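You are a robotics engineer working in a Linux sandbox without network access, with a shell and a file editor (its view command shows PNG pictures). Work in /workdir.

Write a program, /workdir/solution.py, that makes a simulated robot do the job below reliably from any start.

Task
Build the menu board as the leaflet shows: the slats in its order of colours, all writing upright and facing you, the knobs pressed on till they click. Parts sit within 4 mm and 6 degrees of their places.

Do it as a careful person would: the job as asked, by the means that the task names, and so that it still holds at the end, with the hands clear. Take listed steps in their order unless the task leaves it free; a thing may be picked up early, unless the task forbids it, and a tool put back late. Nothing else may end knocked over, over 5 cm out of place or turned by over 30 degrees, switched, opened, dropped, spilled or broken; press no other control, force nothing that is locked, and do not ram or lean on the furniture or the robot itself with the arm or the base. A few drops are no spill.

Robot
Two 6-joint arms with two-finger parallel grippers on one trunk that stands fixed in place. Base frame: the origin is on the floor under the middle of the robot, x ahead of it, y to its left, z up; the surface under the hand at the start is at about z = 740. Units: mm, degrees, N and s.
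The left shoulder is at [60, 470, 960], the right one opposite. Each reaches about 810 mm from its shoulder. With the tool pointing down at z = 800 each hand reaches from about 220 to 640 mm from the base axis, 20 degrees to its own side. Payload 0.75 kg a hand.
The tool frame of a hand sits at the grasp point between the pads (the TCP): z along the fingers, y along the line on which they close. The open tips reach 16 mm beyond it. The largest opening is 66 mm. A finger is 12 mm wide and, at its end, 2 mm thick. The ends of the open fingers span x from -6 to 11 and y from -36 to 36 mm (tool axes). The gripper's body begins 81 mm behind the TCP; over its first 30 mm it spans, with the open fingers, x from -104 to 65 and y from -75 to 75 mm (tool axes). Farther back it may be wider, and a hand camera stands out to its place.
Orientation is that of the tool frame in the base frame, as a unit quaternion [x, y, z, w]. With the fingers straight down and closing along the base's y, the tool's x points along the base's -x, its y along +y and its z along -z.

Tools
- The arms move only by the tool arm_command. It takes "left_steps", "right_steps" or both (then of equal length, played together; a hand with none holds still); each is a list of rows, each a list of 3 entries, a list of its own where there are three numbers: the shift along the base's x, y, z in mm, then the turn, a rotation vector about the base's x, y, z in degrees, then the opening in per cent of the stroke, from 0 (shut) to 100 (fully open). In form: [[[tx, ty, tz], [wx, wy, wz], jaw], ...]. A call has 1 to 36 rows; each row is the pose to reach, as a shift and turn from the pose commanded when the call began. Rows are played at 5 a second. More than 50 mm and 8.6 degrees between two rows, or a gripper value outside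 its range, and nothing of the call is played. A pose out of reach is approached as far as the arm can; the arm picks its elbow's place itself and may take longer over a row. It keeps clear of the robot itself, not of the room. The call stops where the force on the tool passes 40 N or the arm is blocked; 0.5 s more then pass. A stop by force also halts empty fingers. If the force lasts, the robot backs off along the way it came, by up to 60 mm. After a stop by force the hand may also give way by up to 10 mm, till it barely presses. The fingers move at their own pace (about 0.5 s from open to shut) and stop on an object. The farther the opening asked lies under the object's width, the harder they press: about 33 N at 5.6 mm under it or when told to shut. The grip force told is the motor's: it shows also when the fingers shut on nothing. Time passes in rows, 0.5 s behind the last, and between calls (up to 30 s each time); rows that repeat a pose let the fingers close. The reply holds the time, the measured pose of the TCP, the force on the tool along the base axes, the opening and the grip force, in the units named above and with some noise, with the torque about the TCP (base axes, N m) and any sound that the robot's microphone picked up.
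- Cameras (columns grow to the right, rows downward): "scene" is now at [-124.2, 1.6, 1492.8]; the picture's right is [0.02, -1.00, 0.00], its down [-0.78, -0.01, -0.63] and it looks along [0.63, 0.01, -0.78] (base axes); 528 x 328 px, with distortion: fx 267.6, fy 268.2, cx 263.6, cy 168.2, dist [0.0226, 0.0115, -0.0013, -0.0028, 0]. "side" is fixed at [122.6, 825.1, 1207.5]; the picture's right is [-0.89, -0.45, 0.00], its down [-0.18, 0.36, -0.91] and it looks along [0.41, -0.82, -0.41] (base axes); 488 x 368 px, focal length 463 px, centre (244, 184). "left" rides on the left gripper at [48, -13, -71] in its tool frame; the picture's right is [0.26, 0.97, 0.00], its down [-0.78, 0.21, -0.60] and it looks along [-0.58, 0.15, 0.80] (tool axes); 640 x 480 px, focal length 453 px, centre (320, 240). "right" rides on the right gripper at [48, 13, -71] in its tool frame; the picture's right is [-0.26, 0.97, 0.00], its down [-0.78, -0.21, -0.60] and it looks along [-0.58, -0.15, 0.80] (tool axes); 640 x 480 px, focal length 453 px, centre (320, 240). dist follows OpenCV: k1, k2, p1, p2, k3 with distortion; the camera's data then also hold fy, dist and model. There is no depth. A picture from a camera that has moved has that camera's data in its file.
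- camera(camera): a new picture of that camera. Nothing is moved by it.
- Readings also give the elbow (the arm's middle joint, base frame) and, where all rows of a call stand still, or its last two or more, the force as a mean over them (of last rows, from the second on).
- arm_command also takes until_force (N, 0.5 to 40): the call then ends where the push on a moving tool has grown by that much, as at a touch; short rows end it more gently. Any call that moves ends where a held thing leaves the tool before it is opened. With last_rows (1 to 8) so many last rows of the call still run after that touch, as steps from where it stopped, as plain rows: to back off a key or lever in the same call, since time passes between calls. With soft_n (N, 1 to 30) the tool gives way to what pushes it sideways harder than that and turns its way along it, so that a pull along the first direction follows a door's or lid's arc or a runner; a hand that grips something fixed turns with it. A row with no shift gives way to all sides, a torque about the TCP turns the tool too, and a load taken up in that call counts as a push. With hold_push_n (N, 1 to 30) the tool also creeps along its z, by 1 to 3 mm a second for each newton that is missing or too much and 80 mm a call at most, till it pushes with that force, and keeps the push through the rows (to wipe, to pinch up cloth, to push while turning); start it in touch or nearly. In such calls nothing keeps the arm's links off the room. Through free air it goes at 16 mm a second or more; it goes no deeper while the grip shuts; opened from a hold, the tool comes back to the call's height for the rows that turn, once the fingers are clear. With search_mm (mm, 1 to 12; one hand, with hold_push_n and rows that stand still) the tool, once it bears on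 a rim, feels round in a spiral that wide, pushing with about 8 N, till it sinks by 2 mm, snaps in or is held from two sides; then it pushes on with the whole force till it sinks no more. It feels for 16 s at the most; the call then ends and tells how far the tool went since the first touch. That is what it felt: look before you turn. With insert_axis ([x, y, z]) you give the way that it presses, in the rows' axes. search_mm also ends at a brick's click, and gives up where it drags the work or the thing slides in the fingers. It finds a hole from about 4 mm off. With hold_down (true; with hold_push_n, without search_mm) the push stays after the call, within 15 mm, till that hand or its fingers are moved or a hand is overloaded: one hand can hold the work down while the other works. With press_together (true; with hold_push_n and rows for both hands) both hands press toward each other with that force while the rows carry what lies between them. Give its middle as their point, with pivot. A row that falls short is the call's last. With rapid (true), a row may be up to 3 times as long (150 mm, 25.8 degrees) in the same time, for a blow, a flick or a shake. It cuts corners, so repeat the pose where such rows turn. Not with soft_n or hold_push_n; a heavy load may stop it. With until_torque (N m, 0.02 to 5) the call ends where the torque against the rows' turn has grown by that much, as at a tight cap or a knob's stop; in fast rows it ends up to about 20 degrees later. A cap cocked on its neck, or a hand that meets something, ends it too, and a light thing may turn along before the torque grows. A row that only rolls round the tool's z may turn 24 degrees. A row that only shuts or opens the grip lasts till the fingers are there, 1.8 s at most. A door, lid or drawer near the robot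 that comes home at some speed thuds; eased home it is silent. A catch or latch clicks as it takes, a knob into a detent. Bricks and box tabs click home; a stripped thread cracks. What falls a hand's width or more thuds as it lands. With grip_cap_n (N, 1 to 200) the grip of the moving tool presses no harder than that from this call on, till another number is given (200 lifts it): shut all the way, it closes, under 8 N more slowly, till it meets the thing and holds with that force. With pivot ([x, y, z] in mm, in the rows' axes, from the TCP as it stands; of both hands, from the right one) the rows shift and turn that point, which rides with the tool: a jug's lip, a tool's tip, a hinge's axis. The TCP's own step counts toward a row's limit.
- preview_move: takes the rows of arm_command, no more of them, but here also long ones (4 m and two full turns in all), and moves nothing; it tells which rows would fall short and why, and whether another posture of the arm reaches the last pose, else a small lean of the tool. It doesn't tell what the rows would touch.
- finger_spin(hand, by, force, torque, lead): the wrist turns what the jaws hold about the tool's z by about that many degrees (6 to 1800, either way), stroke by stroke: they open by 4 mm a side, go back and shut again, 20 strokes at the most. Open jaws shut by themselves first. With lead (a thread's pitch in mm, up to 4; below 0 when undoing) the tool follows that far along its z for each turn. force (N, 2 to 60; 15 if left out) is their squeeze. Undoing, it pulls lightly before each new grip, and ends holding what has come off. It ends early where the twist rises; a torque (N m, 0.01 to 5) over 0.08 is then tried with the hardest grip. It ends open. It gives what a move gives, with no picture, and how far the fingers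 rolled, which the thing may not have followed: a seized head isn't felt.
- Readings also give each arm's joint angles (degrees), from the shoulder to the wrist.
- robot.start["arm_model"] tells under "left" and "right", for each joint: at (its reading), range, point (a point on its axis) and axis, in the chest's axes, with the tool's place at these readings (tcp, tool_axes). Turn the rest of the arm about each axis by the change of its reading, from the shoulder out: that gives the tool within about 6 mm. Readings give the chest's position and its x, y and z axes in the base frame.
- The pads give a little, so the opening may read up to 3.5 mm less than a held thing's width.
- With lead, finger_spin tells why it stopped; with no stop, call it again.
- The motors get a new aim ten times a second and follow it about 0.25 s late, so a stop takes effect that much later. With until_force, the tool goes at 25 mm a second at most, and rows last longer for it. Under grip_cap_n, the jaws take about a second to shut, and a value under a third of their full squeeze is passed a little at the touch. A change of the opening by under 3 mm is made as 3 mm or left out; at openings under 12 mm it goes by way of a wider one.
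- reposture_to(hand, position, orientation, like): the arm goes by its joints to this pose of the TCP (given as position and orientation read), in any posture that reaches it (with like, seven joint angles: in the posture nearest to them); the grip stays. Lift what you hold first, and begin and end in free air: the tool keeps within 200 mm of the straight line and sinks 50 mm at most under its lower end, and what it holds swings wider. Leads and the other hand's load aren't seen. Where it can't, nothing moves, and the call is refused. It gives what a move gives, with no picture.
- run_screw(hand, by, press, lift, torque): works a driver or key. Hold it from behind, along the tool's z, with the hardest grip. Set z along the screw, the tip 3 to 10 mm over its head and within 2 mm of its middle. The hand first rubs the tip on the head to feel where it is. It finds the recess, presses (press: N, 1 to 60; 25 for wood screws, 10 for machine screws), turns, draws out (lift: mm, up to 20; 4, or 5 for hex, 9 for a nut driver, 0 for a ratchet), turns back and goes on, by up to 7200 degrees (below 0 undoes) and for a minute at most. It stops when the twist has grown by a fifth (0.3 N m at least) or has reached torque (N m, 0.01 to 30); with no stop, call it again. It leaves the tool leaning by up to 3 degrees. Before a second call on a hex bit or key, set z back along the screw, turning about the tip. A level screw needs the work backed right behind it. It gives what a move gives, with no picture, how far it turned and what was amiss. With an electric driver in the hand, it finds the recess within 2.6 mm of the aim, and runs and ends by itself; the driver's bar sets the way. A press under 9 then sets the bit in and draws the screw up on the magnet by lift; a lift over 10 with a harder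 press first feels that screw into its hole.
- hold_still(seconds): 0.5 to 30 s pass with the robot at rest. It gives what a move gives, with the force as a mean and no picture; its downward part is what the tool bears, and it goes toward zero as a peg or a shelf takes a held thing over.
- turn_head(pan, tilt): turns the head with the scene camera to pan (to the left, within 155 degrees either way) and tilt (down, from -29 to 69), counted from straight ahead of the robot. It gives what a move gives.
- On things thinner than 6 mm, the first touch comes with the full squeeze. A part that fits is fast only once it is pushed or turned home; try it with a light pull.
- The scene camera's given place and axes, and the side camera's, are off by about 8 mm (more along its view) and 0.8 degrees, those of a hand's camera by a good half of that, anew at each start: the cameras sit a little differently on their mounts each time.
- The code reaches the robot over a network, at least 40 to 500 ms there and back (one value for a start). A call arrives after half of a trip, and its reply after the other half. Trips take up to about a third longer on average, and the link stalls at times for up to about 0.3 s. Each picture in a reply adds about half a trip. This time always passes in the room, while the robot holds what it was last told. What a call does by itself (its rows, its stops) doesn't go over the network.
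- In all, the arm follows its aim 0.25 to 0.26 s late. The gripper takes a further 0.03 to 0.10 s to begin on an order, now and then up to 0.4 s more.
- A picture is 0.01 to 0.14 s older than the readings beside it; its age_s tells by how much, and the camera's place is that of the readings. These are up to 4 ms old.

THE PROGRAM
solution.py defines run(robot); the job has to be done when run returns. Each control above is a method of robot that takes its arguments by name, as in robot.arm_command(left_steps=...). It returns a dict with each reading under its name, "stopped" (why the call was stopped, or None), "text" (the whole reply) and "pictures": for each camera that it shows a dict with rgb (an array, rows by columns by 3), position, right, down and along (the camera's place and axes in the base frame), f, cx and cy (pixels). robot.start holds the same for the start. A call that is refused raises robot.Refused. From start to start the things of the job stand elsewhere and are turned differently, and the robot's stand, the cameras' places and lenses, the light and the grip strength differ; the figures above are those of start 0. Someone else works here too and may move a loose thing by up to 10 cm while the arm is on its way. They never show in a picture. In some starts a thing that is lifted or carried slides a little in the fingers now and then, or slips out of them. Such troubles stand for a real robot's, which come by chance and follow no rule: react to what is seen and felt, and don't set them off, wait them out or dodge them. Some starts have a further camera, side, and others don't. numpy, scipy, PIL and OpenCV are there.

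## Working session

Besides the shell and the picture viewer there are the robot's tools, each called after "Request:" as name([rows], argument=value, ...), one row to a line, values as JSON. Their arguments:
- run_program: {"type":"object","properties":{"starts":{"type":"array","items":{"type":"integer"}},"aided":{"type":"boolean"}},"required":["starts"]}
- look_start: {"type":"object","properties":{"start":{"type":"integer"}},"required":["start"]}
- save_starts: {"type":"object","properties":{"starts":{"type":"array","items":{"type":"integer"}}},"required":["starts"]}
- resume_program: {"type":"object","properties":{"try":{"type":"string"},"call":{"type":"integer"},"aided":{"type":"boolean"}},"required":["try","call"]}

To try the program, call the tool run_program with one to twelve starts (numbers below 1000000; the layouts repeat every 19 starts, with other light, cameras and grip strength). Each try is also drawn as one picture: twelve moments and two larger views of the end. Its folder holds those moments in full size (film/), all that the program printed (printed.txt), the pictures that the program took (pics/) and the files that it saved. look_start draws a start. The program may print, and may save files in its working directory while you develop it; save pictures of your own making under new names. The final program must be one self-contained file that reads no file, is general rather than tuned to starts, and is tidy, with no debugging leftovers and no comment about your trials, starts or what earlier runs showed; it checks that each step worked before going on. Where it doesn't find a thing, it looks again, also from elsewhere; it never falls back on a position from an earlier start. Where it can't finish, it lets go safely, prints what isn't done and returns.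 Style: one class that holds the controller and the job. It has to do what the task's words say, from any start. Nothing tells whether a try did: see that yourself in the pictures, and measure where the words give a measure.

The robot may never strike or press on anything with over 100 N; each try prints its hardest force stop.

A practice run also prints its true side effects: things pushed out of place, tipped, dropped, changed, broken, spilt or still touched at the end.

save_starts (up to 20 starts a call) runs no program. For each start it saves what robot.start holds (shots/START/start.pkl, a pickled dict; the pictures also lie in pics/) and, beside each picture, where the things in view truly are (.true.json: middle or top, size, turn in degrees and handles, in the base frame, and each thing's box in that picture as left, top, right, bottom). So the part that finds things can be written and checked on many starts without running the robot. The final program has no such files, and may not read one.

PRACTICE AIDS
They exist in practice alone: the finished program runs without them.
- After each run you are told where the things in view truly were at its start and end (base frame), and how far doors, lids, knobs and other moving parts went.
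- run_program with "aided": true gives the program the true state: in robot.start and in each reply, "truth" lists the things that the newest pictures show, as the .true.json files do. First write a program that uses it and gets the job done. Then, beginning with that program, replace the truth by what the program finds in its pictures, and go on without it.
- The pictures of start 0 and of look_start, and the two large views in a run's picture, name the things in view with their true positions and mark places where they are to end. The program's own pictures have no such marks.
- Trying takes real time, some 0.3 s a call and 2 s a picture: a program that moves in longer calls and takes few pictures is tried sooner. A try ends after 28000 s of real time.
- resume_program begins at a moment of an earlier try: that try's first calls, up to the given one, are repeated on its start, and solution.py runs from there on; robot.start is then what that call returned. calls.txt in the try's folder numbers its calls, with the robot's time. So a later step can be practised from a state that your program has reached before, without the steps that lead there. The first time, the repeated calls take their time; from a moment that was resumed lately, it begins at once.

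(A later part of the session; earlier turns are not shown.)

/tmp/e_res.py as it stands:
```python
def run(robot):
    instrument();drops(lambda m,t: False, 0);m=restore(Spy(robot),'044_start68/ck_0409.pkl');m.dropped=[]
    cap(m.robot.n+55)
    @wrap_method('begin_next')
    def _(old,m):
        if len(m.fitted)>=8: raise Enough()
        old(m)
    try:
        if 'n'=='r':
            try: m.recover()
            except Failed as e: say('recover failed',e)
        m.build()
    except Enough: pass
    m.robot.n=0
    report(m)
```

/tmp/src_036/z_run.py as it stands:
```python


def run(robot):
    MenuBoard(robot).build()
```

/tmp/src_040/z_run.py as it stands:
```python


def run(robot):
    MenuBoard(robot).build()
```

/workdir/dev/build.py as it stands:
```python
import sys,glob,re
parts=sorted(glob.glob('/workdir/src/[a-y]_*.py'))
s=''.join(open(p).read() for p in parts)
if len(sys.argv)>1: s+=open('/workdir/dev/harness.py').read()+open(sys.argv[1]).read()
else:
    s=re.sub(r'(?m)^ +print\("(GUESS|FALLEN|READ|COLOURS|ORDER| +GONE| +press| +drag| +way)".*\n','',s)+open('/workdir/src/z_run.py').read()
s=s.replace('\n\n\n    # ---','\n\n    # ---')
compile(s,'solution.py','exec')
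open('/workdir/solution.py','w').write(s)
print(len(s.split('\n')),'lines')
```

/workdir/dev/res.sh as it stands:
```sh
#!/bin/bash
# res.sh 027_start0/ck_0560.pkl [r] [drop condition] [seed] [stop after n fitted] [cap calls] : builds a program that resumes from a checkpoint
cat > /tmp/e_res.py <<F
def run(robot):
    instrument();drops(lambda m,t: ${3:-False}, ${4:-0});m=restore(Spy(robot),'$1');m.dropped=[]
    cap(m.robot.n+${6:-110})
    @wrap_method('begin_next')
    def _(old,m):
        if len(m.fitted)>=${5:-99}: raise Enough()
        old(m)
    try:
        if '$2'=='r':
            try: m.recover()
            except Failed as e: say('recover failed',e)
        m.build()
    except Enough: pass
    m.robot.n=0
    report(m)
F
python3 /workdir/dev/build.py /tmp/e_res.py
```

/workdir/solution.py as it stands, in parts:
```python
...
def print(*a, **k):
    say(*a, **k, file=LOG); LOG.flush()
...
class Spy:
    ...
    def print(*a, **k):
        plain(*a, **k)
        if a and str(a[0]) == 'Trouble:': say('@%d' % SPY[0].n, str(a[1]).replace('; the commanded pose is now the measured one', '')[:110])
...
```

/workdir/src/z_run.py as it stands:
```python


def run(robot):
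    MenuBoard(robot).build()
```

Request:
resume_program(try="044_start68", call=409, aided=true)

```text
start 68: the program ran to its end; ended at 759 s after 48 calls; force stops 0; side effects: none; picture: runs/047_start68/film.png
truly, at the start (base frame, mm): menu board foot middle [455.0, 41.0, 755.0], turned -83.0 degrees; grooved post middle [273.0, -311.0, 839.0], turned -118.0 degrees; grooved post middle [344.0, -348.0, 839.0], turned -118.0 degrees; grooved post middle [415.0, -385.0, 839.0], turned -118.0 degrees; dish slat middle [364.0, 296.0, 761.0], turned -94.0 degrees; dish slat middle [245.0, 305.0, 761.0], turned -94.0 degrees; dish slat middle [424.0, 292.0, 761.0], turned -94.0 degrees; dish slat middle [305.0, 300.0, 761.0], turned -94.0 degrees; price slat middle [423.0, -208.0, 761.0], turned -86.0 degrees; price slat middle [542.0, -199.0, 761.0], turned -86.0 degrees; price slat middle [363.0, -213.0, 761.0], turned -86.0 degrees; price slat middle [483.0, -204.0, 761.0], turned -86.0 degrees; top rail middle [296.0, 17.0, 753.0], turned 90.0 degrees; post knob middle [286.0, -225.0, 753.0], turned -89.0 degrees; post knob middle [221.0, -68.0, 753.0], turned 93.0 degrees; post knob middle [356.0, -77.0, 753.0], turned -38.0 degrees
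truly, at the end (base frame, mm): menu board foot middle [444.0, 17.0, 755.0], turned -91.0 degrees; grooved post middle [443.0, -107.0, 843.0], turned 89.0 degrees; grooved post middle [444.0, -29.0, 843.0], turned 90.0 degrees; grooved post middle [445.0, 141.0, 843.0], turned -91.0 degrees; dish slat middle [444.0, 55.0, 786.0], turned -90.0 degrees; dish slat middle [445.0, 57.0, 818.0], turned -91.0 degrees; dish slat middle [445.0, 56.0, 849.0], turned -91.0 degrees; dish slat middle [302.0, 301.0, 761.0], turned -94.0 degrees; price slat middle [444.0, -67.0, 786.0], turned -90.0 degrees; price slat middle [443.0, -69.0, 818.0], turned -91.0 degrees; price slat middle [357.0, -215.0, 761.0], turned -85.0 degrees; price slat middle [477.0, -206.0, 761.0], turned -86.0 degrees; top rail middle [296.0, 17.0, 753.0], turned 90.0 degrees; post knob middle [286.0, -225.0, 753.0], turned -89.0 degrees; post knob middle [221.0, -68.0, 753.0], turned 93.0 degrees; post knob middle [356.0, -77.0, 753.0], turned -38.0 degrees
END fitted 8 pressed [] calls 0
```

```bash
cd /workdir; grep -v inch runs/047_start68/log.txt | cut -c1-220
```

```text
    look 410 scene !dish:14/33 !dish:9/34 !dish:0/31 !post:12/24 !price:9/17 !price:2/15 !price:0/15
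FIT dish call 410 t 687 left cost 83 low 52 grip [-24.2  14.    0. ] yaw -126.0 tilt 90.0
    look 423 left !foot:14/36
READ dish [0.91  nan 0.25  nan]
    look 439 right !dish:4/18
   feel 445 True steps 5 [0. 0.] [ 0.09  0.1  -3.81] [-6.8, 3.0, 1.7]
    look 449 right !dish:7/17
   est [448.2  58.  850.7] yaw -90.4 tilt 0.0 true [445.  57. 818.] yaw -91 tilt 0 | foot [447.8  18.6 755.7] yaw -90.4 tilt 0.0 true [444.  17. 755.] yaw -91 tilt 0
```

```bash
cd /workdir; dev/res.sh 044_start67/ck_0275r.pkl r False 0 3 90; tail -30 runs/044_start67/log.txt | cut -c1-160 | head -5; grep -n "DROP\|FIT" runs/044_start67/log.txt runs/044_start67/printed.txt | cut -c1-200; cd dev; (timeout 1500 python3 t27.py /tmp/t27.png 0 1 2 3 4 5 6 7 8 9 10 11 12 13 14 15 16 17 18 > /tmp/t27.txt 2>&1 &)
```

```text
2246 lines
FALLEN post [ 497.3 -314.1  833.1] yaw 91.7 tilt 177.8 -0.0 [0.04 0.   0.03 0.02 0.03 0.   0.   0.01 0.03 0.01]
FALLEN post [ 496.4 -314.2  833. ] yaw -84.3 tilt 179.3 -0.0 [ 0.04 -0.    0.04  0.01  0.02  0.   -0.    0.01  0.04  0.    0.  ]
FALLEN post [ 495.2 -314.9  833. ] yaw 82.5 tilt 177.1 -0.0 [ 0.03  0.    0.03  0.02  0.   -0.   -0.01  0.01  0.03  0.01  0.   -0.01]
FALLEN post [ 496.8 -315.3  833. ] yaw -88.4 tilt 178.1 -0.0 [ 0.04 -0.    0.03  0.01  0.01  0.01  0.    0.    0.04 -0.01  0.    0.02  0.  ]
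FALLEN post [ 496.1 -311.3  833. ] yaw -66.0 tilt 177.4 -0.01 [ 0.03 -0.    0.04  0.01 -0.01  0.    0.    0.02  0.04 -0.01  0.    0.01  0.    0.  ]
runs/044_start67/log.txt:50:FIT post call 182 t 450 right cost 12 low 0 grip [ 8.7  0.  31.7] yaw 180.0 tilt 140.0
runs/044_start67/log.txt:65:FIT post call 222 t 510 right cost 3 low 0 grip [-1.2  0.  36.4] yaw -0.0 tilt 170.0
runs/044_start67/log.txt:79:FIT post call 261 t 561 right cost 2 low 0 grip [-1.2  0.  36.4] yaw -0.0 tilt 170.0
runs/044_start67/printed.txt:2:@273 DROP post at [ 497. -314.  880.]
```

Request:
resume_program(try="044_start67", call=275, aided=true)

```text
start 67: the program ran to its end; ended at 652 s after 48 calls; force stops 0; side effects: none; picture: runs/048_start67/film.png
truly, at the start (base frame, mm): menu board foot middle [540.0, -105.0, 755.0], turned -180.0 degrees; grooved post middle [405.0, -319.0, 839.0], turned -92.0 degrees; grooved post middle [485.0, -323.0, 839.0], turned -92.0 degrees; grooved post middle [565.0, -326.0, 839.0], turned -92.0 degrees; dish slat middle [597.0, 310.0, 761.0], turned -99.0 degrees; dish slat middle [478.0, 329.0, 761.0], turned -99.0 degrees; dish slat middle [656.0, 300.0, 761.0], turned -99.0 degrees; dish slat middle [538.0, 319.0, 761.0], turned -99.0 degrees; price slat middle [464.0, -210.0, 761.0], turned -91.0 degrees; price slat middle [584.0, -211.0, 761.0], turned -91.0 degrees; price slat middle [404.0, -209.0, 761.0], turned -91.0 degrees; price slat middle [524.0, -210.0, 761.0], turned -91.0 degrees; top rail middle [528.0, 134.0, 753.0], turned 159.0 degrees; post knob middle [639.0, -233.0, 753.0], turned 158.0 degrees; post knob middle [310.0, -369.0, 753.0], turned 33.0 degrees; post knob middle [312.0, -196.0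, 753.0], turned 65.0 degrees
truly, at the end (base frame, mm): menu board foot middle [364.0, 13.0, 755.0], turned -91.0 degrees; grooved post middle [363.0, -31.0, 843.0], turned -91.0 degrees; grooved post middle [362.0, -110.0, 843.0], turned 89.0 degrees; grooved post middle [366.0, 138.0, 843.0], turned -91.0 degrees; dish slat middle [597.0, 310.0, 761.0], turned -99.0 degrees; dish slat middle [478.0, 329.0, 761.0], turned -99.0 degrees; dish slat middle [656.0, 300.0, 761.0], turned -99.0 degrees; dish slat middle [538.0, 319.0, 761.0], turned -99.0 degrees; price slat middle [464.0, -210.0, 761.0], turned -91.0 degrees; price slat middle [584.0, -211.0, 761.0], turned -91.0 degrees; price slat middle [404.0, -209.0, 761.0], turned -91.0 degrees; price slat middle [524.0, -210.0, 761.0], turned -91.0 degrees; top rail middle [470.0, 455.0, 753.0], turned -171.0 degrees; post knob middle [639.0, -233.0, 753.0], turned 158.0 degrees; post knob middle [310.0, -369.0, 753.0], turned 33.0 degrees; post knob middle [312.0, -196.0, 753.0], turned 65.0 degrees
END fitted 3 pressed [] calls 0
```

```bash
cd /workdir; grep -v inch runs/048_start67/log.txt | cut -c1-220; cat /tmp/t27.txt | cut -c1-200 | tail -70
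```

```text
RECOVER call 275
    look 287 scene !post:13/25
FIT post call 287 t 604 right cost 3 low 0 grip [ 1.2  0.  36.4] yaw 180.0 tilt 170.0
   feel 315 True steps 8 [0. 0.] [ 0.47 -0.22 -3.74] [0.7, 1.2, 1.6]
   est [ 370.3 -103.1  843.1] yaw 90.3 tilt 0.1 true [ 361. -111.  859.] yaw 89 tilt 1 | foot [369.6  21.1 755.3] yaw -89.7 tilt 0.1 true [364.  13. 755.] yaw -91 tilt 0
LAYOUT 12 front 230
  way 24 [364.82 -22.72 -90.  ] strokes 2 ['rail'] ['rail']
   aside rail left cost 5 [455. 420. 753.] yaw -11.2 tilt 0.0 [ 3.  0. 12.] yaw 180.0 tilt 180.0
  way 24 [364.82 -22.72 -90.  ] strokes 2 [] []
   drag right skew 0 13 [427.58 -39.37 -30.  ]
  way 9 [363.62 -22.52 -90.  ] strokes 1 [] []
   drag right skew 0 6 [363.62 -22.52 -90.  ]
  way 1 [365.66 -19.63 -90.22] strokes 0 [] []
   time 40
LAYOUT 13 front 239
  way 15 [403.1   48.88 -90.  ] strokes 3 [] []
   drag right skew 0 2 [ 482.71   59.27 -135.  ]
  way 7 [427.29  52.31 -90.  ] strokes 1 [] ['post']
  way 6 [433.76  76.46 -90.  ] strokes 1 [] ['post']
  way 12 [411.42  65.47 -90.  ] strokes 2 [] ['post']
  way 16 [375.99  54.05 -90.  ] strokes 1 ['rail'] ['rail']
   aside rail right cost 8 [ 395. -240.  753.] yaw 178.6 tilt 0.0 [ 3.  0. 12.] yaw 180.0 tilt 180.0
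  way 7 [415.99  58.88 -90.  ] strokes 1 [] ['post']
  way 7 [427.29  52.31 -90.  ] strokes 1 [] ['post']
  way 16 [381.17  50.08 -90.  ] strokes 1 [] []
   drag left skew 0 13 [381.17  50.08 -90.  ]
  way 1 [378.75  51.5  -90.74] strokes 0 [] []
   time 56
LAYOUT 14 front 201
  way 4 [437.95   1.38 -90.  ] strokes 1 [] []
   drag left skew 0 1 [437.95   1.38 -90.  ]
  way 1 [439.33   0.53 -88.62] strokes 0 [] []
   time 10
LAYOUT 15 front 226
  way 12 [382.64 -79.36 -90.  ] strokes 2 [] ['rail']
   fetch right [ -10. -100.    0.] [-118.8    1.4   15.6] yaw 180.0 tilt 167.2 skew -8
  way 12 [382.64 -79.36 -90.  ] strokes 2 [] []
   drag right skew 0 4 [336.67 -98.4  -45.  ]
  way 6 [381.16 -81.02 -90.  ] strokes 1 [] []
   drag left skew 0 3 [381.16 -81.02 -90.  ]
  way 1 [379.89 -80.69 -88.32] strokes 0 [] []
   time 32
LAYOUT 16 front 276
  way 22 [337.53  21.62 -90.  ] strokes 2 ['rail'] ['rail']
   aside rail left cost 18 [455. 435. 753.] yaw 173.2 tilt 0.0 [ 0.6 -0.  12.4] yaw -0.0 tilt 160.0
  way 22 [337.53  21.62 -90.  ] strokes 2 [] []
   drag left skew 0 13 [383.49  65.66 -45.  ]
  way 9 [319.45  13.12 -90.  ] strokes 1 [] []
   drag right skew 0 6 [319.45  13.12 -90.  ]
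  way 1 [323.33  16.94 -89.12] strokes 0 [] []
   time 36
LAYOUT 17 front 290
  way 28 [366.93   0.95 270.  ] strokes 2 ['rail', 'knob', 'knob'] ['rail', 'knob', 'knob']
   aside rail left cost 37 [470. 480. 753.] yaw -179.4 tilt 0.0 [13.8  0.  12.4] yaw -0.0 tilt 170.0
  way 28 [366.93   0.95 270.  ] strokes 2 ['knob', 'knob'] ['knob', 'knob']
   aside knob right cost 5 [ 455. -420.  753.] yaw -94.5 tilt 0.0 [ 3.  0. 13.] yaw 180.0 tilt 180.0
  way 28 [366.93   0.95 270.  ] strokes 2 ['knob'] ['knob']
   aside knob right cost 5 [ 410. -480.  753.] yaw 40.5 tilt 0.0 [ 3.  0. 13.] yaw 180.0 tilt 180.0
  way 28 [366.93   0.95 270.  ] strokes 2 [] []
   drag left skew 0 15 [410.28  16.75 210.  ]
  way 11 [368.76   1.44 -90.  ] strokes 1 [] []
   drag left skew 0 8 [368.76   1.44 -90.  ]
  way 1 [368.39   0.33 -90.67] strokes 0 [] []
   time 127
LAYOUT 18 front 241
  way 24 [341.25  -4.09 -90.  ] strokes 2 ['knob', 'rail'] ['rail']
   aside rail left cost 5 [455. 465. 753.] yaw 2.2 tilt 0.0 [ 3.  0. 12.] yaw 180.0 tilt 180.0
  way 24 [341.25  -4.09 -90.  ] strokes 2 ['knob'] []
   aside knob right cost 5 [ 410. -480.  753.] yaw -49.5 tilt 0.0 [-0. -3. 13.] yaw 90.0 tilt 180.0
  way 24 [341.25  -4.09 -90.  ] strokes 2 [] []
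   drag right skew 0 14 [397.54   3.41 -30.  ]
  way 9 [349.07 -22.78 -90.  ] strokes 1 [] []
   drag right skew 0 6 [349.07 -22.78 -90.  ]
  way 1 [348.52 -19.96 -90.54] strokes 0 [] []
   time 72
```

```bash
cd /workdir; grep -c LAYOUT /tmp/t27.txt; grep -i "fail\|error\|no \|Trace" /tmp/t27.txt; grep -c "way 1 " /tmp/t27.txt; python3 dev/build.py; grep -n "print(\|show(" solution.py; python3 -m pyflakes solution.py 2>/dev/null | head; cp solution.py dev/solution_v2.py
```

```text
19
19
2010 lines
1602:        print("READ post", np.array(scores))
1987:            print("Trouble:", trouble)
2005:        print("Not done: " + "; ".join(undone) if undone else "The menu board is built.")
```

```bash
cd /workdir; sed -i 's/GUESS|FALLEN|READ|/GUESS|FALLEN|READ|READ post|/' dev/build.py; python3 dev/build.py; grep -n "print(\|show(" solution.py; cp solution.py dev/solution_v2.py
python3 - <<'E'
import ast,re,collections
s=open('/workdir/solution.py').read();t=ast.parse(s)
names=[n.name for n in ast.walk(t) if isinstance(n,ast.FunctionDef)]+[x.id for n in t.body if isinstance(n,ast.Assign) for y in n.targets for x in ast.walk(y) if isinstance(x,ast.Name)]
print([n for n in names if len(re.findall(r'\b'+n+r'\b',s))<2], [n for n,c in collections.Counter(names).items() if c>1])
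import builtins,symtable
g={n.get_name() for n in symtable.symtable(s,'s','exec').get_symbols() if n.is_assigned() or n.is_imported() or n.is_namespace()}
def walk(st):
    for y in st.get_symbols():
        if y.is_global() and y.is_referenced() and y.get_name() not in g and not hasattr(builtins,y.get_name()): print('undefined',y.get_name(),st.get_name())
    for c in st.get_children(): walk(c)
walk(symtable.symtable(s,'s','exec'))
print(max(map(len,s.split('\n'))))
E
```

```text
2009 lines
1986:            print("Trouble:", trouble)
2004:        print("Not done: " + "; ".join(undone) if undone else "The menu board is built.")
['run', '__init__'] []
159
```

Request:
run_program(starts=[71,72,73,74,75,76,77,78,79,80])

```text
start 71: the program ran to its end; ended at 1154 s after 719 calls; force stops 0; side effects: none; picture: runs/049_start71/film.png
truly, at the start (base frame, mm): menu board foot middle [442.0, -4.0, 755.0], turned -95.0 degrees; grooved post middle [274.0, -356.0, 839.0], turned -88.0 degrees; grooved post middle [354.0, -352.0, 839.0], turned -88.0 degrees; grooved post middle [434.0, -349.0, 839.0], turned -88.0 degrees; dish slat middle [377.0, 276.0, 761.0], turned -73.0 degrees; dish slat middle [263.0, 241.0, 761.0], turned -73.0 degrees; dish slat middle [435.0, 293.0, 761.0], turned -73.0 degrees; dish slat middle [320.0, 258.0, 761.0], turned -73.0 degrees; price slat middle [380.0, -242.0, 761.0], turned -82.0 degrees; price slat middle [499.0, -226.0, 761.0], turned -82.0 degrees; price slat middle [321.0, -250.0, 761.0], turned -82.0 degrees; price slat middle [440.0, -234.0, 761.0], turned -82.0 degrees; top rail middle [238.0, -58.0, 753.0], turned 80.0 degrees; post knob middle [379.0, -456.0, 753.0], turned -68.0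 degrees; post knob middle [345.0, -103.0, 753.0], turned -130.0 degrees; post knob middle [289.0, -486.0, 753.0], turned -34.0 degrees
truly, at the end (base frame, mm): menu board foot middle [434.0, -3.0, 755.0], turned -90.0 degrees; grooved post middle [436.0, -127.0, 843.0], turned 90.0 degrees; grooved post middle [434.0, 121.0, 843.0], turned -89.0 degrees; grooved post middle [435.0, -48.0, 843.0], turned 91.0 degrees; dish slat middle [434.0, 36.0, 786.0], turned -90.0 degrees; dish slat middle [434.0, 37.0, 818.0], turned -90.0 degrees; dish slat middle [435.0, 37.0, 849.0], turned -90.0 degrees; dish slat middle [435.0, 37.0, 881.0], turned -90.0 degrees; price slat middle [436.0, -88.0, 786.0], turned -90.0 degrees; price slat middle [435.0, -87.0, 818.0], turned -89.0 degrees; price slat middle [435.0, -87.0, 849.0], turned -89.0 degrees; price slat middle [435.0, -88.0, 881.0], turned -89.0 degrees; top rail middle [434.0, -3.0, 912.0], turned -90.0 degrees; post knob middle [435.0, -48.0, 938.0], turned 73.0 degrees; post knob middle [434.0, 121.0, 938.0], turned -123.0 degrees; post knob middle [436.0, -127.0, 938.0], turned 60.0 degrees
The menu board is built.

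start 72: the program ran to its end; ended at 1194 s after 802 calls; force stops 0; side effects: none; picture: runs/049_start72/film.png
truly, at the start (base frame, mm): menu board foot middle [379.0, -63.0, 755.0], turned -7.0 degrees; grooved post middle [360.0, -480.0, 839.0], turned -87.0 degrees; grooved post middle [440.0, -477.0, 839.0], turned -87.0 degrees; grooved post middle [520.0, -473.0, 839.0], turned -87.0 degrees; dish slat middle [469.0, 167.0, 761.0], turned -91.0 degrees; dish slat middle [349.0, 169.0, 761.0], turned -91.0 degrees; dish slat middle [529.0, 165.0, 761.0], turned -91.0 degrees; dish slat middle [409.0, 168.0, 761.0], turned -91.0 degrees; price slat middle [437.0, -347.0, 761.0], turned -82.0 degrees; price slat middle [556.0, -329.0, 761.0], turned -82.0 degrees; price slat middle [378.0, -356.0, 761.0], turned -82.0 degrees; price slat middle [496.0, -338.0, 761.0], turned -82.0 degrees; top rail middle [613.0, -117.0, 753.0], turned 100.0 degrees; post knob middle [452.0, -257.0, 753.0], turned -145.0 degrees; post knob middle [325.0, -261.0, 753.0], turned 51.0 degrees; post knob middle [261.0, -477.0, 753.0], turned 155.0 degrees
truly, at the end (base frame, mm): menu board foot middle [404.0, -91.0, 755.0], turned -89.0 degrees; grooved post middle [404.0, -136.0, 843.0], turned -89.0 degrees; grooved post middle [402.0, 33.0, 843.0], turned 92.0 degrees; grooved post middle [406.0, -214.0, 843.0], turned 91.0 degrees; dish slat middle [403.0, -51.0, 786.0], turned -89.0 degrees; dish slat middle [403.0, -50.0, 818.0], turned -89.0 degrees; dish slat middle [404.0, -51.0, 849.0], turned -89.0 degrees; dish slat middle [403.0, -51.0, 881.0], turned -89.0 degrees; price slat middle [405.0, -175.0, 786.0], turned -89.0 degrees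; price slat middle [405.0, -175.0, 818.0], turned -89.0 degrees; price slat middle [405.0, -175.0, 849.0], turned -89.0 degrees; price slat middle [405.0, -175.0, 881.0], turned -89.0 degrees; top rail middle [403.0, -90.0, 912.0], turned -89.0 degrees; post knob middle [402.0, 33.0, 938.0], turned 173.0 degrees; post knob middle [404.0, -136.0, 938.0], turned 54.0 degrees; post knob middle [406.0, -214.0, 938.0], turned 160.0 degrees
The menu board is built.

start 73: the program ran to its end; ended at 1067 s after 695 calls; force stops 0; side effects: none; picture: runs/049_start73/film.png
truly, at the start (base frame, mm): menu board foot middle [531.0, -3.0, 755.0], turned -83.0 degrees; grooved post middle [360.0, -293.0, 839.0], turned -93.0 degrees; grooved post middle [439.0, -298.0, 839.0], turned -93.0 degrees; grooved post middle [519.0, -302.0, 839.0], turned -93.0 degrees; dish slat middle [503.0, 286.0, 761.0], turned -99.0 degrees; dish slat middle [385.0, 305.0, 761.0], turned -99.0 degrees; dish slat middle [563.0, 277.0, 761.0], turned -99.0 degrees; dish slat middle [444.0, 296.0, 761.0], turned -99.0 degrees; price slat middle [447.0, -215.0, 761.0], turned -90.0 degrees; price slat middle [567.0, -215.0, 761.0], turned -90.0 degrees; price slat middle [387.0, -215.0, 761.0], turned -90.0 degrees; price slat middle [507.0, -215.0, 761.0], turned -90.0 degrees; top rail middle [377.0, 52.0, 753.0], turned 69.0 degrees; post knob middle [288.0, -306.0, 753.0], turned -98.0 degrees; post knob middle [470.0, -398.0, 753.0], turned 42.0 degrees; post knob middle [415.0, -122.0, 753.0], turned 57.0 degrees
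truly, at the end (base frame, mm): menu board foot middle [369.0, 15.0, 755.0], turned -90.0 degrees; grooved post middle [372.0, -34.0, 844.0], turned -90.0 degrees; grooved post middle [368.0, 143.0, 843.0], turned -90.0 degrees; grooved post middle [370.0, -109.0, 843.0], turned 90.0 degrees; dish slat middle [369.0, 53.0, 786.0], turned -89.0 degrees; dish slat middle [373.0, 51.0, 818.0], turned -91.0 degrees; dish slat middle [565.0, 276.0, 761.0], turned -99.0 degrees; dish slat middle [447.0, 295.0, 761.0], turned -99.0 degrees; price slat middle [370.0, -71.0, 786.0], turned -90.0 degrees; price slat middle [325.0, -470.0, 756.0], turned 0.0 degrees; price slat middle [386.0, -215.0, 761.0], turned -90.0 degrees; price slat middle [506.0, -215.0, 761.0], turned -90.0 degrees; top rail middle [449.0, 431.0, 753.0], turned 172.0 degrees; post knob middle [288.0, -306.0, 753.0], turned -98.0 degrees; post knob middle [470.0, -398.0, 753.0], turned 42.0 degrees; post knob middle [465.0, -475.0, 753.0], turned 56.0 degrees
Trouble: the price doesn't go in
Trouble: the price doesn't go in
Trouble: the right arm has no room where it should go
Trouble: the right arm finds no free way
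Trouble: the right arm finds no free way
Trouble: the right arm finds no free way
Trouble: the right arm finds no free way
Trouble: the right arm finds no free way
Trouble: the right arm finds no free way
Not done: 2 x dish not fitted; 3 x price not fitted; 1 x rail not fitted; 3 x knob not fitted

start 74: the program ran to its end; ended at 1393 s after 807 calls; force stops 0; side effects: none; picture: runs/049_start74/film.png
truly, at the start (base frame, mm): menu board foot middle [524.0, 3.0, 755.0], turned 91.0 degrees; grooved post middle [341.0, -306.0, 839.0], turned -100.0 degrees; grooved post middle [420.0, -320.0, 839.0], turned -100.0 degrees; grooved post middle [499.0, -333.0, 839.0], turned -100.0 degrees; dish slat middle [460.0, 301.0, 761.0], turned -112.0 degrees; dish slat middle [349.0, 347.0, 761.0], turned -112.0 degrees; dish slat middle [515.0, 278.0, 761.0], turned -112.0 degrees; dish slat middle [404.0, 324.0, 761.0], turned -112.0 degrees; price slat middle [379.0, -216.0, 761.0], turned -87.0 degrees; price slat middle [499.0, -210.0, 761.0], turned -87.0 degrees; price slat middle [319.0, -218.0, 761.0], turned -87.0 degrees; price slat middle [439.0, -213.0, 761.0], turned -87.0 degrees; top rail middle [317.0, 28.0, 753.0], turned 91.0 degrees; post knob middle [553.0, -443.0, 753.0], turned -2.0 degrees; post knob middle [413.0, -3.0, 753.0], turned 51.0 degrees; post knob middle [412.0, -67.0, 753.0], turned 46.0 degrees
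truly, at the end (base frame, mm): menu board foot middle [416.0, 3.0, 755.0], turned -89.0 degrees; grooved post middle [417.0, -42.0, 843.0], turned 91.0 degrees; grooved post middle [418.0, -122.0, 843.0], turned 91.0 degrees; grooved post middle [415.0, 127.0, 843.0], turned -89.0 degrees; dish slat middle [416.0, 42.0, 786.0], turned -89.0 degrees; dish slat middle [416.0, 43.0, 818.0], turned -89.0 degrees; dish slat middle [417.0, 43.0, 849.0], turned -89.0 degrees; dish slat middle [417.0, 43.0, 881.0], turned -89.0 degrees; price slat middle [418.0, -82.0, 786.0], turned -89.0 degrees; price slat middle [417.0, -81.0, 818.0], turned -89.0 degrees; price slat middle [418.0, -82.0, 849.0], turned -89.0 degrees; price slat middle [418.0, -81.0, 881.0], turned -89.0 degrees; top rail middle [417.0, 2.0, 912.0], turned -89.0 degrees; post knob middle [417.0, -42.0, 938.0], turned 48.0 degrees; post knob middle [415.0, 127.0, 938.0], turned 13.0 degrees; post knob middle [418.0, -122.0, 938.0], turned 48.0 degrees
The menu board is built.

start 75: the program ran to its end; ended at 1418 s after 789 calls; force stops 0; side effects: none; picture: runs/049_start75/film.png
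truly, at the start (base frame, mm): menu board foot middle [531.0, -10.0, 755.0], turned 77.0 degrees; grooved post middle [385.0, -373.0, 839.0], turned -112.0 degrees; grooved post middle [459.0, -403.0, 839.0], turned -112.0 degrees; grooved post middle [533.0, -433.0, 839.0], turned -112.0 degrees; dish slat middle [466.0, 308.0, 761.0], turned -67.0 degrees; dish slat middle [356.0, 260.0, 761.0], turned -67.0 degrees; dish slat middle [521.0, 332.0, 761.0], turned -67.0 degrees; dish slat middle [411.0, 284.0, 761.0], turned -67.0 degrees; price slat middle [363.0, -264.0, 761.0], turned -83.0 degrees; price slat middle [482.0, -250.0, 761.0], turned -83.0 degrees; price slat middle [303.0, -271.0, 761.0], turned -83.0 degrees; price slat middle [422.0, -257.0, 761.0], turned -83.0 degrees; top rail middle [323.0, -33.0, 753.0], turned -73.0 degrees; post knob middle [253.0, -501.0, 753.0], turned -166.0 degrees; post knob middle [313.0, -350.0, 753.0], turned 72.0 degrees; post knob middle [421.0, -138.0, 753.0], turned -33.0 degrees
truly, at the end (base frame, mm): menu board foot middle [356.0, -8.0, 755.0], turned -90.0 degrees; grooved post middle [356.0, -53.0, 843.0], turned -90.0 degrees; grooved post middle [356.0, -132.0, 843.0], turned -90.0 degrees; grooved post middle [356.0, 116.0, 843.0], turned -90.0 degrees; dish slat middle [356.0, 32.0, 786.0], turned -90.0 degrees; dish slat middle [356.0, 31.0, 818.0], turned -90.0 degrees; dish slat middle [356.0, 32.0, 849.0], turned -90.0 degrees; dish slat middle [356.0, 32.0, 881.0], turned -90.0 degrees; price slat middle [355.0, -93.0, 786.0], turned -90.0 degrees; price slat middle [356.0, -92.0, 818.0], turned -90.0 degrees; price slat middle [356.0, -92.0, 849.0], turned -90.0 degrees; price slat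 middle [356.0, -92.0, 881.0], turned -90.0 degrees; top rail middle [357.0, -7.0, 912.0], turned -90.0 degrees; post knob middle [356.0, -132.0, 938.0], turned -31.0 degrees; post knob middle [356.0, -53.0, 938.0], turned 122.0 degrees; post knob middle [356.0, 116.0, 938.0], turned 106.0 degrees
The menu board is built.

start 76: the program ran to its end; ended at 499 s after 241 calls; force stops 0; side effects: none; picture: runs/049_start76/film.png
truly, at the start (base frame, mm): menu board foot middle [556.0, -10.0, 755.0], turned -134.0 degrees; grooved post middle [346.0, -315.0, 839.0], turned -98.0 degrees; grooved post middle [425.0, -326.0, 839.0], turned -98.0 degrees; grooved post middle [505.0, -337.0, 839.0], turned -98.0 degrees; dish slat middle [458.0, 287.0, 761.0], turned -101.0 degrees; dish slat middle [340.0, 311.0, 761.0], turned -101.0 degrees; dish slat middle [517.0, 276.0, 761.0], turned -101.0 degrees; dish slat middle [399.0, 299.0, 761.0], turned -101.0 degrees; price slat middle [474.0, -229.0, 761.0], turned -95.0 degrees; price slat middle [593.0, -240.0, 761.0], turned -95.0 degrees; price slat middle [414.0, -224.0, 761.0], turned -95.0 degrees; price slat middle [534.0, -234.0, 761.0], turned -95.0 degrees; top rail middle [372.0, 30.0, 753.0], turned 95.0 degrees; post knob middle [658.0, -353.0, 753.0], turned -168.0 degrees; post knob middle [308.0, -64.0, 753.0], turned 155.0 degrees; post knob middle [309.0, -170.0, 753.0], turned -25.0 degrees
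truly, at the end (base frame, mm): menu board foot middle [554.0, -13.0, 755.0], turned -121.0 degrees; grooved post middle [346.0, -315.0, 839.0], turned -98.0 degrees; grooved post middle [425.0, -326.0, 839.0], turned -98.0 degrees; grooved post middle [505.0, -337.0, 839.0], turned -98.0 degrees; dish slat middle [458.0, 287.0, 761.0], turned -101.0 degrees; dish slat middle [340.0, 311.0, 761.0], turned -101.0 degrees; dish slat middle [517.0, 276.0, 761.0], turned -101.0 degrees; dish slat middle [399.0, 299.0, 761.0], turned -101.0 degrees; price slat middle [474.0, -229.0, 761.0], turned -95.0 degrees; price slat middle [593.0, -240.0, 761.0], turned -95.0 degrees; price slat middle [414.0, -224.0, 761.0], turned -95.0 degrees; price slat middle [534.0, -234.0, 761.0], turned -95.0 degrees; top rail middle [478.0, 424.0, 753.0], turned 169.0 degrees; post knob middle [658.0, -353.0, 753.0], turned -168.0 degrees; post knob middle [447.0, -424.0, 753.0], turned 156.0 degrees; post knob middle [309.0, -170.0, 753.0], turned -25.0 degrees
Trouble: the foot isn't where it should be
Trouble: the fingers missed the foot
Trouble: the fingers missed the foot
Trouble: the fingers missed the foot
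Trouble: the fingers missed the foot
Trouble: the fingers missed the foot
Trouble: the fingers missed the foot
Trouble: the fingers missed the foot
Trouble: the right arm was stopped: stopped in row 6 (right hand): the held thing left the tool; the commanded pose is now the measured one
Not done: 3 x post not fitted; 4 x dish not fitted; 4 x price not fitted; 1 x rail not fitted; 3 x knob not fitted

start 77: the program ran to its end; ended at 1117 s after 795 calls; force stops 0; side effects: none; picture: runs/049_start77/film.png
truly, at the start (base frame, mm): menu board foot middle [489.0, -10.0, 755.0], turned -96.0 degrees; grooved post middle [469.0, -324.0, 839.0], turned -97.0 degrees; grooved post middle [549.0, -334.0, 839.0], turned -97.0 degrees; grooved post middle [628.0, -344.0, 839.0], turned -97.0 degrees; dish slat middle [447.0, 352.0, 761.0], turned -93.0 degrees; dish slat middle [327.0, 357.0, 761.0], turned -93.0 degrees; dish slat middle [506.0, 349.0, 761.0], turned -93.0 degrees; dish slat middle [387.0, 355.0, 761.0], turned -93.0 degrees; price slat middle [410.0, -232.0, 761.0], turned -83.0 degrees; price slat middle [529.0, -217.0, 761.0], turned -83.0 degrees; price slat middle [350.0, -240.0, 761.0], turned -83.0 degrees; price slat middle [469.0, -225.0, 761.0], turned -83.0 degrees; top rail middle [249.0, 256.0, 753.0], turned -83.0 degrees; post knob middle [381.0, -38.0, 753.0], turned -160.0 degrees; post knob middle [393.0, 113.0, 753.0], turned 53.0 degrees; post knob middle [305.0, -406.0, 753.0], turned -129.0 degrees
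truly, at the end (base frame, mm): menu board foot middle [464.0, -5.0, 755.0], turned -89.0 degrees; grooved post middle [465.0, -50.0, 843.0], turned 91.0 degrees; grooved post middle [463.0, 120.0, 843.0], turned -89.0 degrees; grooved post middle [466.0, -128.0, 843.0], turned -90.0 degrees; dish slat middle [464.0, 34.0, 786.0], turned -89.0 degrees; dish slat middle [465.0, 35.0, 818.0], turned -89.0 degrees; dish slat middle [465.0, 35.0, 849.0], turned -89.0 degrees; dish slat middle [465.0, 35.0, 881.0], turned -89.0 degrees; price slat middle [466.0, -89.0, 786.0], turned -90.0 degrees; price slat middle [466.0, -89.0, 818.0], turned -89.0 degrees; price slat middle [466.0, -89.0, 849.0], turned -90.0 degrees; price slat middle [466.0, -89.0, 881.0], turned -90.0 degrees; top rail middle [466.0, -5.0, 912.0], turned -89.0 degrees; post knob middle [464.0, 119.0, 938.0], turned -155.0 degrees; post knob middle [466.0, -128.0, 938.0], turned 54.0 degrees; post knob middle [465.0, -50.0, 938.0], turned 8.0 degrees
Trouble: the left arm was stopped: it fell short
Trouble: the left arm was stopped: it fell short
Trouble: the left arm was stopped: it fell short
Trouble: the left arm was stopped: it fell short
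Trouble: the left arm was stopped: it fell short
Trouble: the left arm was stopped: it fell short
The menu board is built.

start 78: the program ran to its end; ended at 3832 s after 1225 calls; force stops 0; side effects: menu dish roll on the floor; picture: runs/049_start78/film.png
truly, at the start (base frame, mm): menu board foot middle [567.0, -58.0, 755.0], turned 65.0 degrees; grooved post middle [452.0, -409.0, 839.0], turned -95.0 degrees; grooved post middle [531.0, -415.0, 839.0], turned -95.0 degrees; grooved post middle [611.0, -422.0, 839.0], turned -95.0 degrees; dish slat middle [489.0, 313.0, 761.0], turned -75.0 degrees; dish slat middle [374.0, 282.0, 761.0], turned -75.0 degrees; dish slat middle [547.0, 329.0, 761.0], turned -75.0 degrees; dish slat middle [432.0, 297.0, 761.0], turned -75.0 degrees; price slat middle [554.0, -287.0, 761.0], turned -103.0 degrees; price slat middle [672.0, -313.0, 761.0], turned -103.0 degrees; price slat middle [496.0, -274.0, 761.0], turned -103.0 degrees; price slat middle [613.0, -300.0, 761.0], turned -103.0 degrees; top rail middle [285.0, 106.0, 753.0], turned 92.0 degrees; post knob middle [370.0, -65.0, 753.0], turned 42.0 degrees; post knob middle [383.0, -145.0, 753.0], turned -6.0 degrees; post knob middle [433.0, -101.0, 753.0], turned -163.0 degrees
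truly, at the end (base frame, mm): menu board foot middle [406.0, -8.0, 755.0], turned -90.0 degrees; grooved post middle [406.0, -54.0, 843.0], turned -90.0 degrees; grooved post middle [407.0, 116.0, 843.0], turned -90.0 degrees; grooved post middle [406.0, -132.0, 843.0], turned -90.0 degrees; dish slat middle [407.0, 30.0, 786.0], turned -90.0 degrees; dish slat middle [406.0, 30.0, 818.0], turned -90.0 degrees; dish slat middle [406.0, 29.0, 849.0], turned -90.0 degrees; dish slat middle [219.0, -249.0, 3.0], turned -50.0 degrees; price slat middle [406.0, -92.0, 786.0], turned -90.0 degrees; price slat middle [406.0, -94.0, 818.0], turned -90.0 degrees; price slat middle [406.0, -94.0, 849.0], turned -90.0 degrees; price slat middle [607.0, -300.0, 761.0], turned -102.0 degrees; top rail middle [286.0, 106.0, 753.0], turned 92.0 degrees; post knob middle [366.0, -378.0, 753.0], turned 177.0 degrees; post knob middle [410.0, -302.0, 753.0], turned -7.0 degrees; post knob middle [454.0, 444.0, 753.0], turned -163.0 degrees
Trouble: the dish isn't where it should be
Trouble: the dish isn't where it should be
Trouble: the dish isn't where it should be
Trouble: the dish isn't where it should be
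Trouble: the dish that slipped out can't be found
Trouble: the dish that slipped out can't be found
Trouble: the dish that slipped out can't be found
Trouble: the dish that slipped out can't be found
Trouble: the dish that slipped out can't be found
Trouble: the dish that slipped out can't be found
Trouble: the dish that slipped out can't be found
Trouble: the dish that slipped out can't be found
Trouble: the dish that slipped out can't be found
Not done: 1 x dish not fitted; 1 x price not fitted; 1 x rail not fitted; 3 x knob not fitted

start 79: the program ran to its end; ended at 1616 s after 902 calls; force stops 0; side effects: none; picture: runs/049_start79/film.png
truly, at the start (base frame, mm): menu board foot middle [531.0, 21.0, 755.0], turned -67.0 degrees; grooved post middle [293.0, -332.0, 839.0], turned -89.0 degrees; grooved post middle [373.0, -330.0, 839.0], turned -89.0 degrees; grooved post middle [453.0, -328.0, 839.0], turned -89.0 degrees; dish slat middle [435.0, 326.0, 761.0], turned -53.0 degrees; dish slat middle [339.0, 253.0, 761.0], turned -53.0 degrees; dish slat middle [482.0, 362.0, 761.0], turned -53.0 degrees; dish slat middle [387.0, 290.0, 761.0], turned -53.0 degrees; price slat middle [357.0, -187.0, 761.0], turned -91.0 degrees; price slat middle [477.0, -189.0, 761.0], turned -91.0 degrees; price slat middle [297.0, -186.0, 761.0], turned -91.0 degrees; price slat middle [417.0, -188.0, 761.0], turned -91.0 degrees; top rail middle [353.0, 3.0, 753.0], turned 82.0 degrees; post knob middle [478.0, -438.0, 753.0], turned -141.0 degrees; post knob middle [599.0, -211.0, 753.0], turned -12.0 degrees; post knob middle [353.0, -424.0, 753.0], turned 130.0 degrees
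truly, at the end (base frame, mm): menu board foot middle [439.0, 14.0, 755.0], turned -90.0 degrees; grooved post middle [439.0, -30.0, 843.0], turned 90.0 degrees; grooved post middle [439.0, -109.0, 843.0], turned 89.0 degrees; grooved post middle [440.0, 139.0, 843.0], turned -90.0 degrees; dish slat middle [439.0, 53.0, 786.0], turned -90.0 degrees; dish slat middle [440.0, 54.0, 818.0], turned -90.0 degrees; dish slat middle [440.0, 54.0, 849.0], turned -90.0 degrees; dish slat middle [440.0, 55.0, 881.0], turned -90.0 degrees; price slat middle [439.0, -71.0, 786.0], turned -90.0 degrees; price slat middle [439.0, -70.0, 818.0], turned -91.0 degrees; price slat middle [439.0, -70.0, 849.0], turned -91.0 degrees; price slat middle [439.0, -69.0, 881.0], turned -90.0 degrees; top rail middle [440.0, 14.0, 912.0], turned -90.0 degrees; post knob middle [439.0, -30.0, 938.0], turned -1.0 degrees; post knob middle [440.0, 139.0, 938.0], turned -52.0 degrees; post knob middle [439.0, -109.0, 938.0], turned -45.0 degrees
Trouble: the post doesn't go in
The menu board is built.

start 80: the program ran to its end; ended at 1314 s after 835 calls; force stops 0; side effects: none; picture: runs/049_start80/film.png
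truly, at the start (base frame, mm): menu board foot middle [530.0, 4.0, 755.0], turned 131.0 degrees; grooved post middle [380.0, -363.0, 839.0], turned -89.0 degrees; grooved post middle [460.0, -361.0, 839.0], turned -89.0 degrees; grooved post middle [540.0, -359.0, 839.0], turned -89.0 degrees; dish slat middle [529.0, 301.0, 761.0], turned -72.0 degrees; dish slat middle [414.0, 265.0, 761.0], turned -72.0 degrees; dish slat middle [586.0, 319.0, 761.0], turned -72.0 degrees; dish slat middle [471.0, 283.0, 761.0], turned -72.0 degrees; price slat middle [508.0, -208.0, 761.0], turned -101.0 degrees; price slat middle [626.0, -232.0, 761.0], turned -101.0 degrees; price slat middle [449.0, -196.0, 761.0], turned -101.0 degrees; price slat middle [567.0, -220.0, 761.0], turned -101.0 degrees; top rail middle [360.0, -36.0, 753.0], turned -88.0 degrees; post knob middle [311.0, -5.0, 753.0], turned 109.0 degrees; post knob middle [326.0, -233.0, 753.0], turned 139.0 degrees; post knob middle [302.0, -379.0, 753.0], turned -46.0 degrees
truly, at the end (base frame, mm): menu board foot middle [409.0, 22.0, 755.0], turned -89.0 degrees; grooved post middle [408.0, 146.0, 843.0], turned 91.0 degrees; grooved post middle [410.0, -23.0, 843.0], turned 91.0 degrees; grooved post middle [411.0, -102.0, 843.0], turned 90.0 degrees; dish slat middle [409.0, 61.0, 786.0], turned -89.0 degrees; dish slat middle [409.0, 62.0, 818.0], turned -89.0 degrees; dish slat middle [409.0, 62.0, 849.0], turned -89.0 degrees; dish slat middle [409.0, 62.0, 881.0], turned -89.0 degrees; price slat middle [410.0, -63.0, 786.0], turned -89.0 degrees; price slat middle [411.0, -63.0, 818.0], turned -90.0 degrees; price slat middle [411.0, -62.0, 849.0], turned -89.0 degrees; price slat middle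 [411.0, -62.0, 881.0], turned -89.0 degrees; top rail middle [410.0, 21.0, 912.0], turned -89.0 degrees; post knob middle [410.0, -23.0, 938.0], turned -95.0 degrees; post knob middle [408.0, 146.0, 938.0], turned -80.0 degrees; post knob middle [411.0, -103.0, 938.0], turned 91.0 degrees
Trouble: the foot isn't where it should be
The menu board is built.
```

View /workdir/runs/049_start73/film.png

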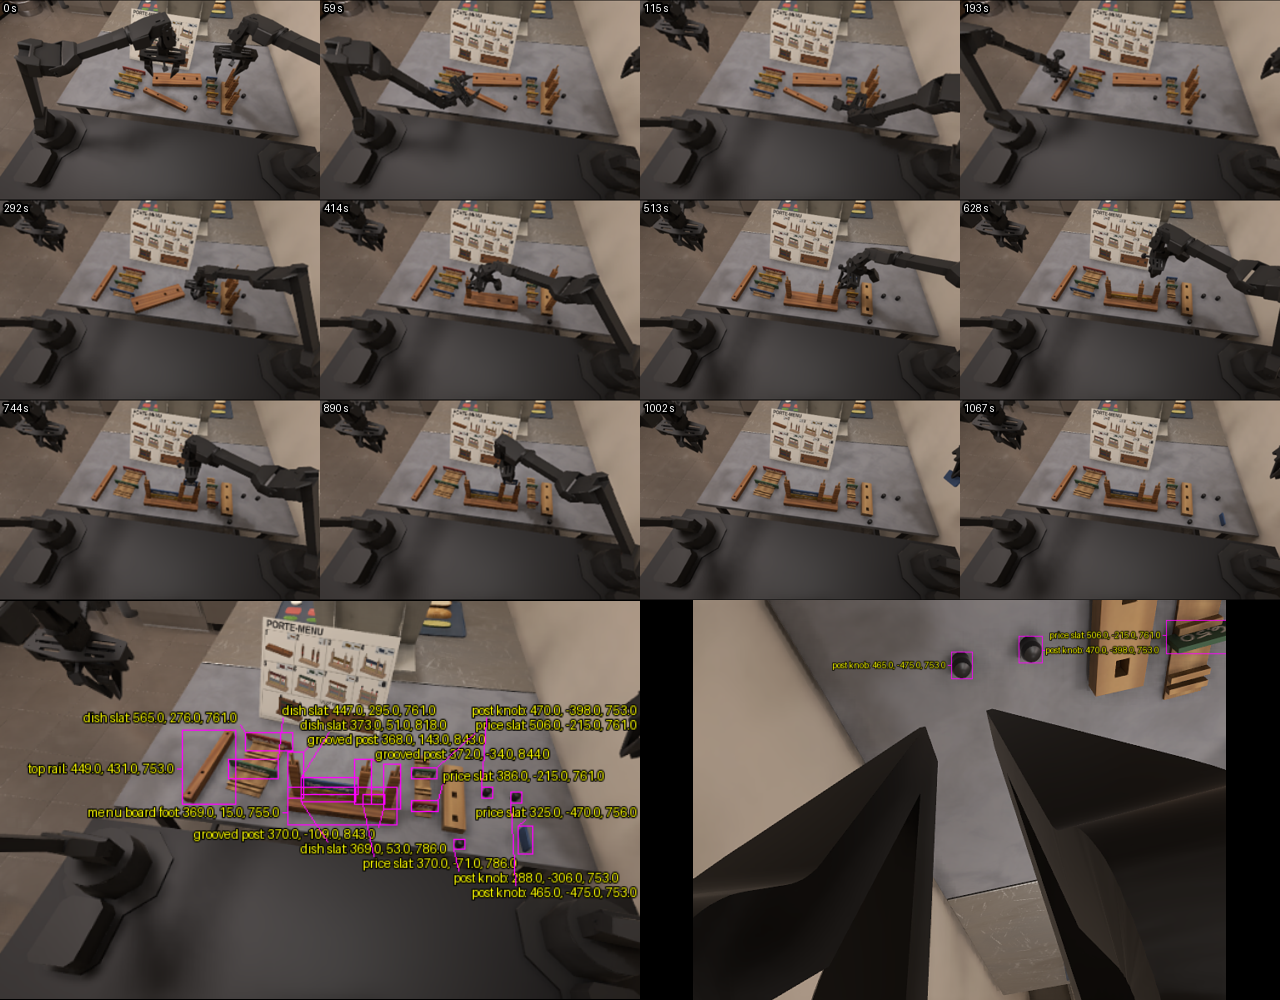

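```bash
cd /workdir; cat dev/pp.py; ls runs/049_start73/pics/*.png | wc -l; ls runs/049_start73; head -3 runs/049_start73/calls.txt; awk '{printf "%s:%s ",$1,substr($4,1,3)} NR%25==0{print ""}' runs/049_start73/calls.txt | tail -14
```

```text
import sys,glob,os
def pics(run):
    d='/workdir/runs/'+run
    calls=[int(l.split()[0]) for l in open(d+'/calls.txt') if l.split()[-1]=='camera']
    fs=sorted((f for f in glob.glob(d+'/pics/*.png') if not os.path.basename(f).startswith('000_')),key=lambda f:int(os.path.basename(f).split('_')[0]))
    return dict(zip(calls[-len(fs):],fs))
import cv2,numpy as np
p=pics(sys.argv[1]);a,b=int(sys.argv[2]),int(sys.argv[3]);ims=[]
for c,f in p.items():
    if a<=c<=b:
        im=cv2.resize(cv2.imread(f),(533,400));cv2.putText(im,'%d %s'%(c,os.path.basename(f)),(5,18),0,.55,(0,255,255),2);ims.append(im)
ims=ims[:12];ims+=[np.zeros_like(ims[0])]*(-len(ims)%3)
cv2.imwrite(sys.argv[4],np.vstack([np.hstack(ims[i:i+3]) for i in range(0,len(ims),3)]))
152
calls.txt
film
film.png
pics
printed.txt
solution.py
1 1.0 s reposture_to
2 2.2 s hold_still
3 2.3 s camera
351:hol 352:cam 353:arm 354:arm 355:hol 356:cam 357:arm 358:arm 359:arm 360:arm 361:arm 362:arm 363:arm 364:arm 365:hol 366:cam 367:arm 368:arm 369:arm 370:hol 371:cam 372:cam 373:arm 374:arm 375:arm 
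376:hol 377:cam 378:arm 379:hol 380:cam 381:arm 382:arm 383:arm 384:arm 385:hol 386:cam 387:arm 388:hol 389:cam 390:arm 391:arm 392:hol 393:cam 394:arm 395:arm 396:arm 397:arm 398:arm 399:arm 400:arm 
401:arm 402:arm 403:hol 404:cam 405:arm 406:hol 407:cam 408:arm 409:hol 410:cam 411:arm 412:arm 413:arm 414:arm 415:arm 416:arm 417:arm 418:arm 419:hol 420:cam 421:arm 422:arm 423:arm 424:hol 425:cam 
426:arm 427:hol 428:cam 429:cam 430:arm 431:arm 432:arm 433:hol 434:cam 435:arm 436:hol 437:cam 438:arm 439:arm 440:arm 441:arm 442:hol 443:cam 444:arm 445:hol 446:cam 447:arm 448:arm 449:hol 450:cam 
451:arm 452:arm 453:arm 454:arm 455:arm 456:arm 457:arm 458:arm 459:arm 460:hol 461:cam 462:arm 463:hol 464:cam 465:arm 466:arm 467:arm 468:arm 469:arm 470:arm 471:arm 472:arm 473:arm 474:arm 475:hol 
476:cam 477:arm 478:hol 479:cam 480:arm 481:arm 482:arm 483:arm 484:arm 485:arm 486:arm 487:arm 488:arm 489:arm 490:hol 491:cam 492:arm 493:hol 494:cam 495:arm 496:arm 497:arm 498:arm 499:arm 500:arm 
501:arm 502:arm 503:arm 504:hol 505:cam 506:arm 507:hol 508:cam 509:arm 510:arm 511:arm 512:arm 513:arm 514:arm 515:arm 516:arm 517:arm 518:arm 519:arm 520:hol 521:cam 522:arm 523:hol 524:cam 525:arm 
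526:arm 527:arm 528:arm 529:arm 530:arm 531:arm 532:arm 533:arm 534:arm 535:hol 536:cam 537:arm 538:hol 539:cam 540:arm 541:arm 542:arm 543:arm 544:arm 545:arm 546:arm 547:arm 548:arm 549:arm 550:hol 
551:cam 552:rep 553:arm 554:rep 555:arm 556:cam 557:arm 558:hol 559:cam 560:arm 561:hol 562:cam 563:arm 564:arm 565:hol 566:cam 567:arm 568:arm 569:hol 570:cam 571:arm 572:arm 573:arm 574:arm 575:arm 
576:arm 577:arm 578:arm 579:arm 580:arm 581:hol 582:cam 583:arm 584:hol 585:cam 586:arm 587:arm 588:arm 589:arm 590:arm 591:arm 592:arm 593:arm 594:arm 595:hol 596:cam 597:arm 598:hol 599:cam 600:arm 
601:arm 602:arm 603:arm 604:arm 605:arm 606:arm 607:arm 608:arm 609:arm 610:hol 611:cam 612:arm 613:hol 614:cam 615:arm 616:arm 617:arm 618:arm 619:arm 620:arm 621:arm 622:arm 623:hol 624:cam 625:arm 
626:hol 627:cam 628:arm 629:arm 630:arm 631:arm 632:arm 633:arm 634:arm 635:arm 636:hol 637:cam 638:arm 639:hol 640:cam 641:arm 642:arm 643:arm 644:arm 645:arm 646:arm 647:arm 648:arm 649:arm 650:arm 
651:hol 652:cam 653:arm 654:hol 655:cam 656:arm 657:arm 658:arm 659:arm 660:arm 661:arm 662:hol 663:cam 664:rep 665:rep 666:arm 667:cam 668:arm 669:hol 670:cam 671:arm 672:rep 673:rep 674:cam 675:rep 
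676:rep 677:arm 678:arm 679:cam 680:rep 681:rep 682:cam 683:rep 684:rep 685:arm 686:arm 687:cam 688:rep 689:rep 690:cam 691:arm 692:arm 693:arm 694:arm 
```

```bash
cd /workdir; python3 dev/pp.py 049_start73 400 465 dev/a.png
```

```text
(no output)
```

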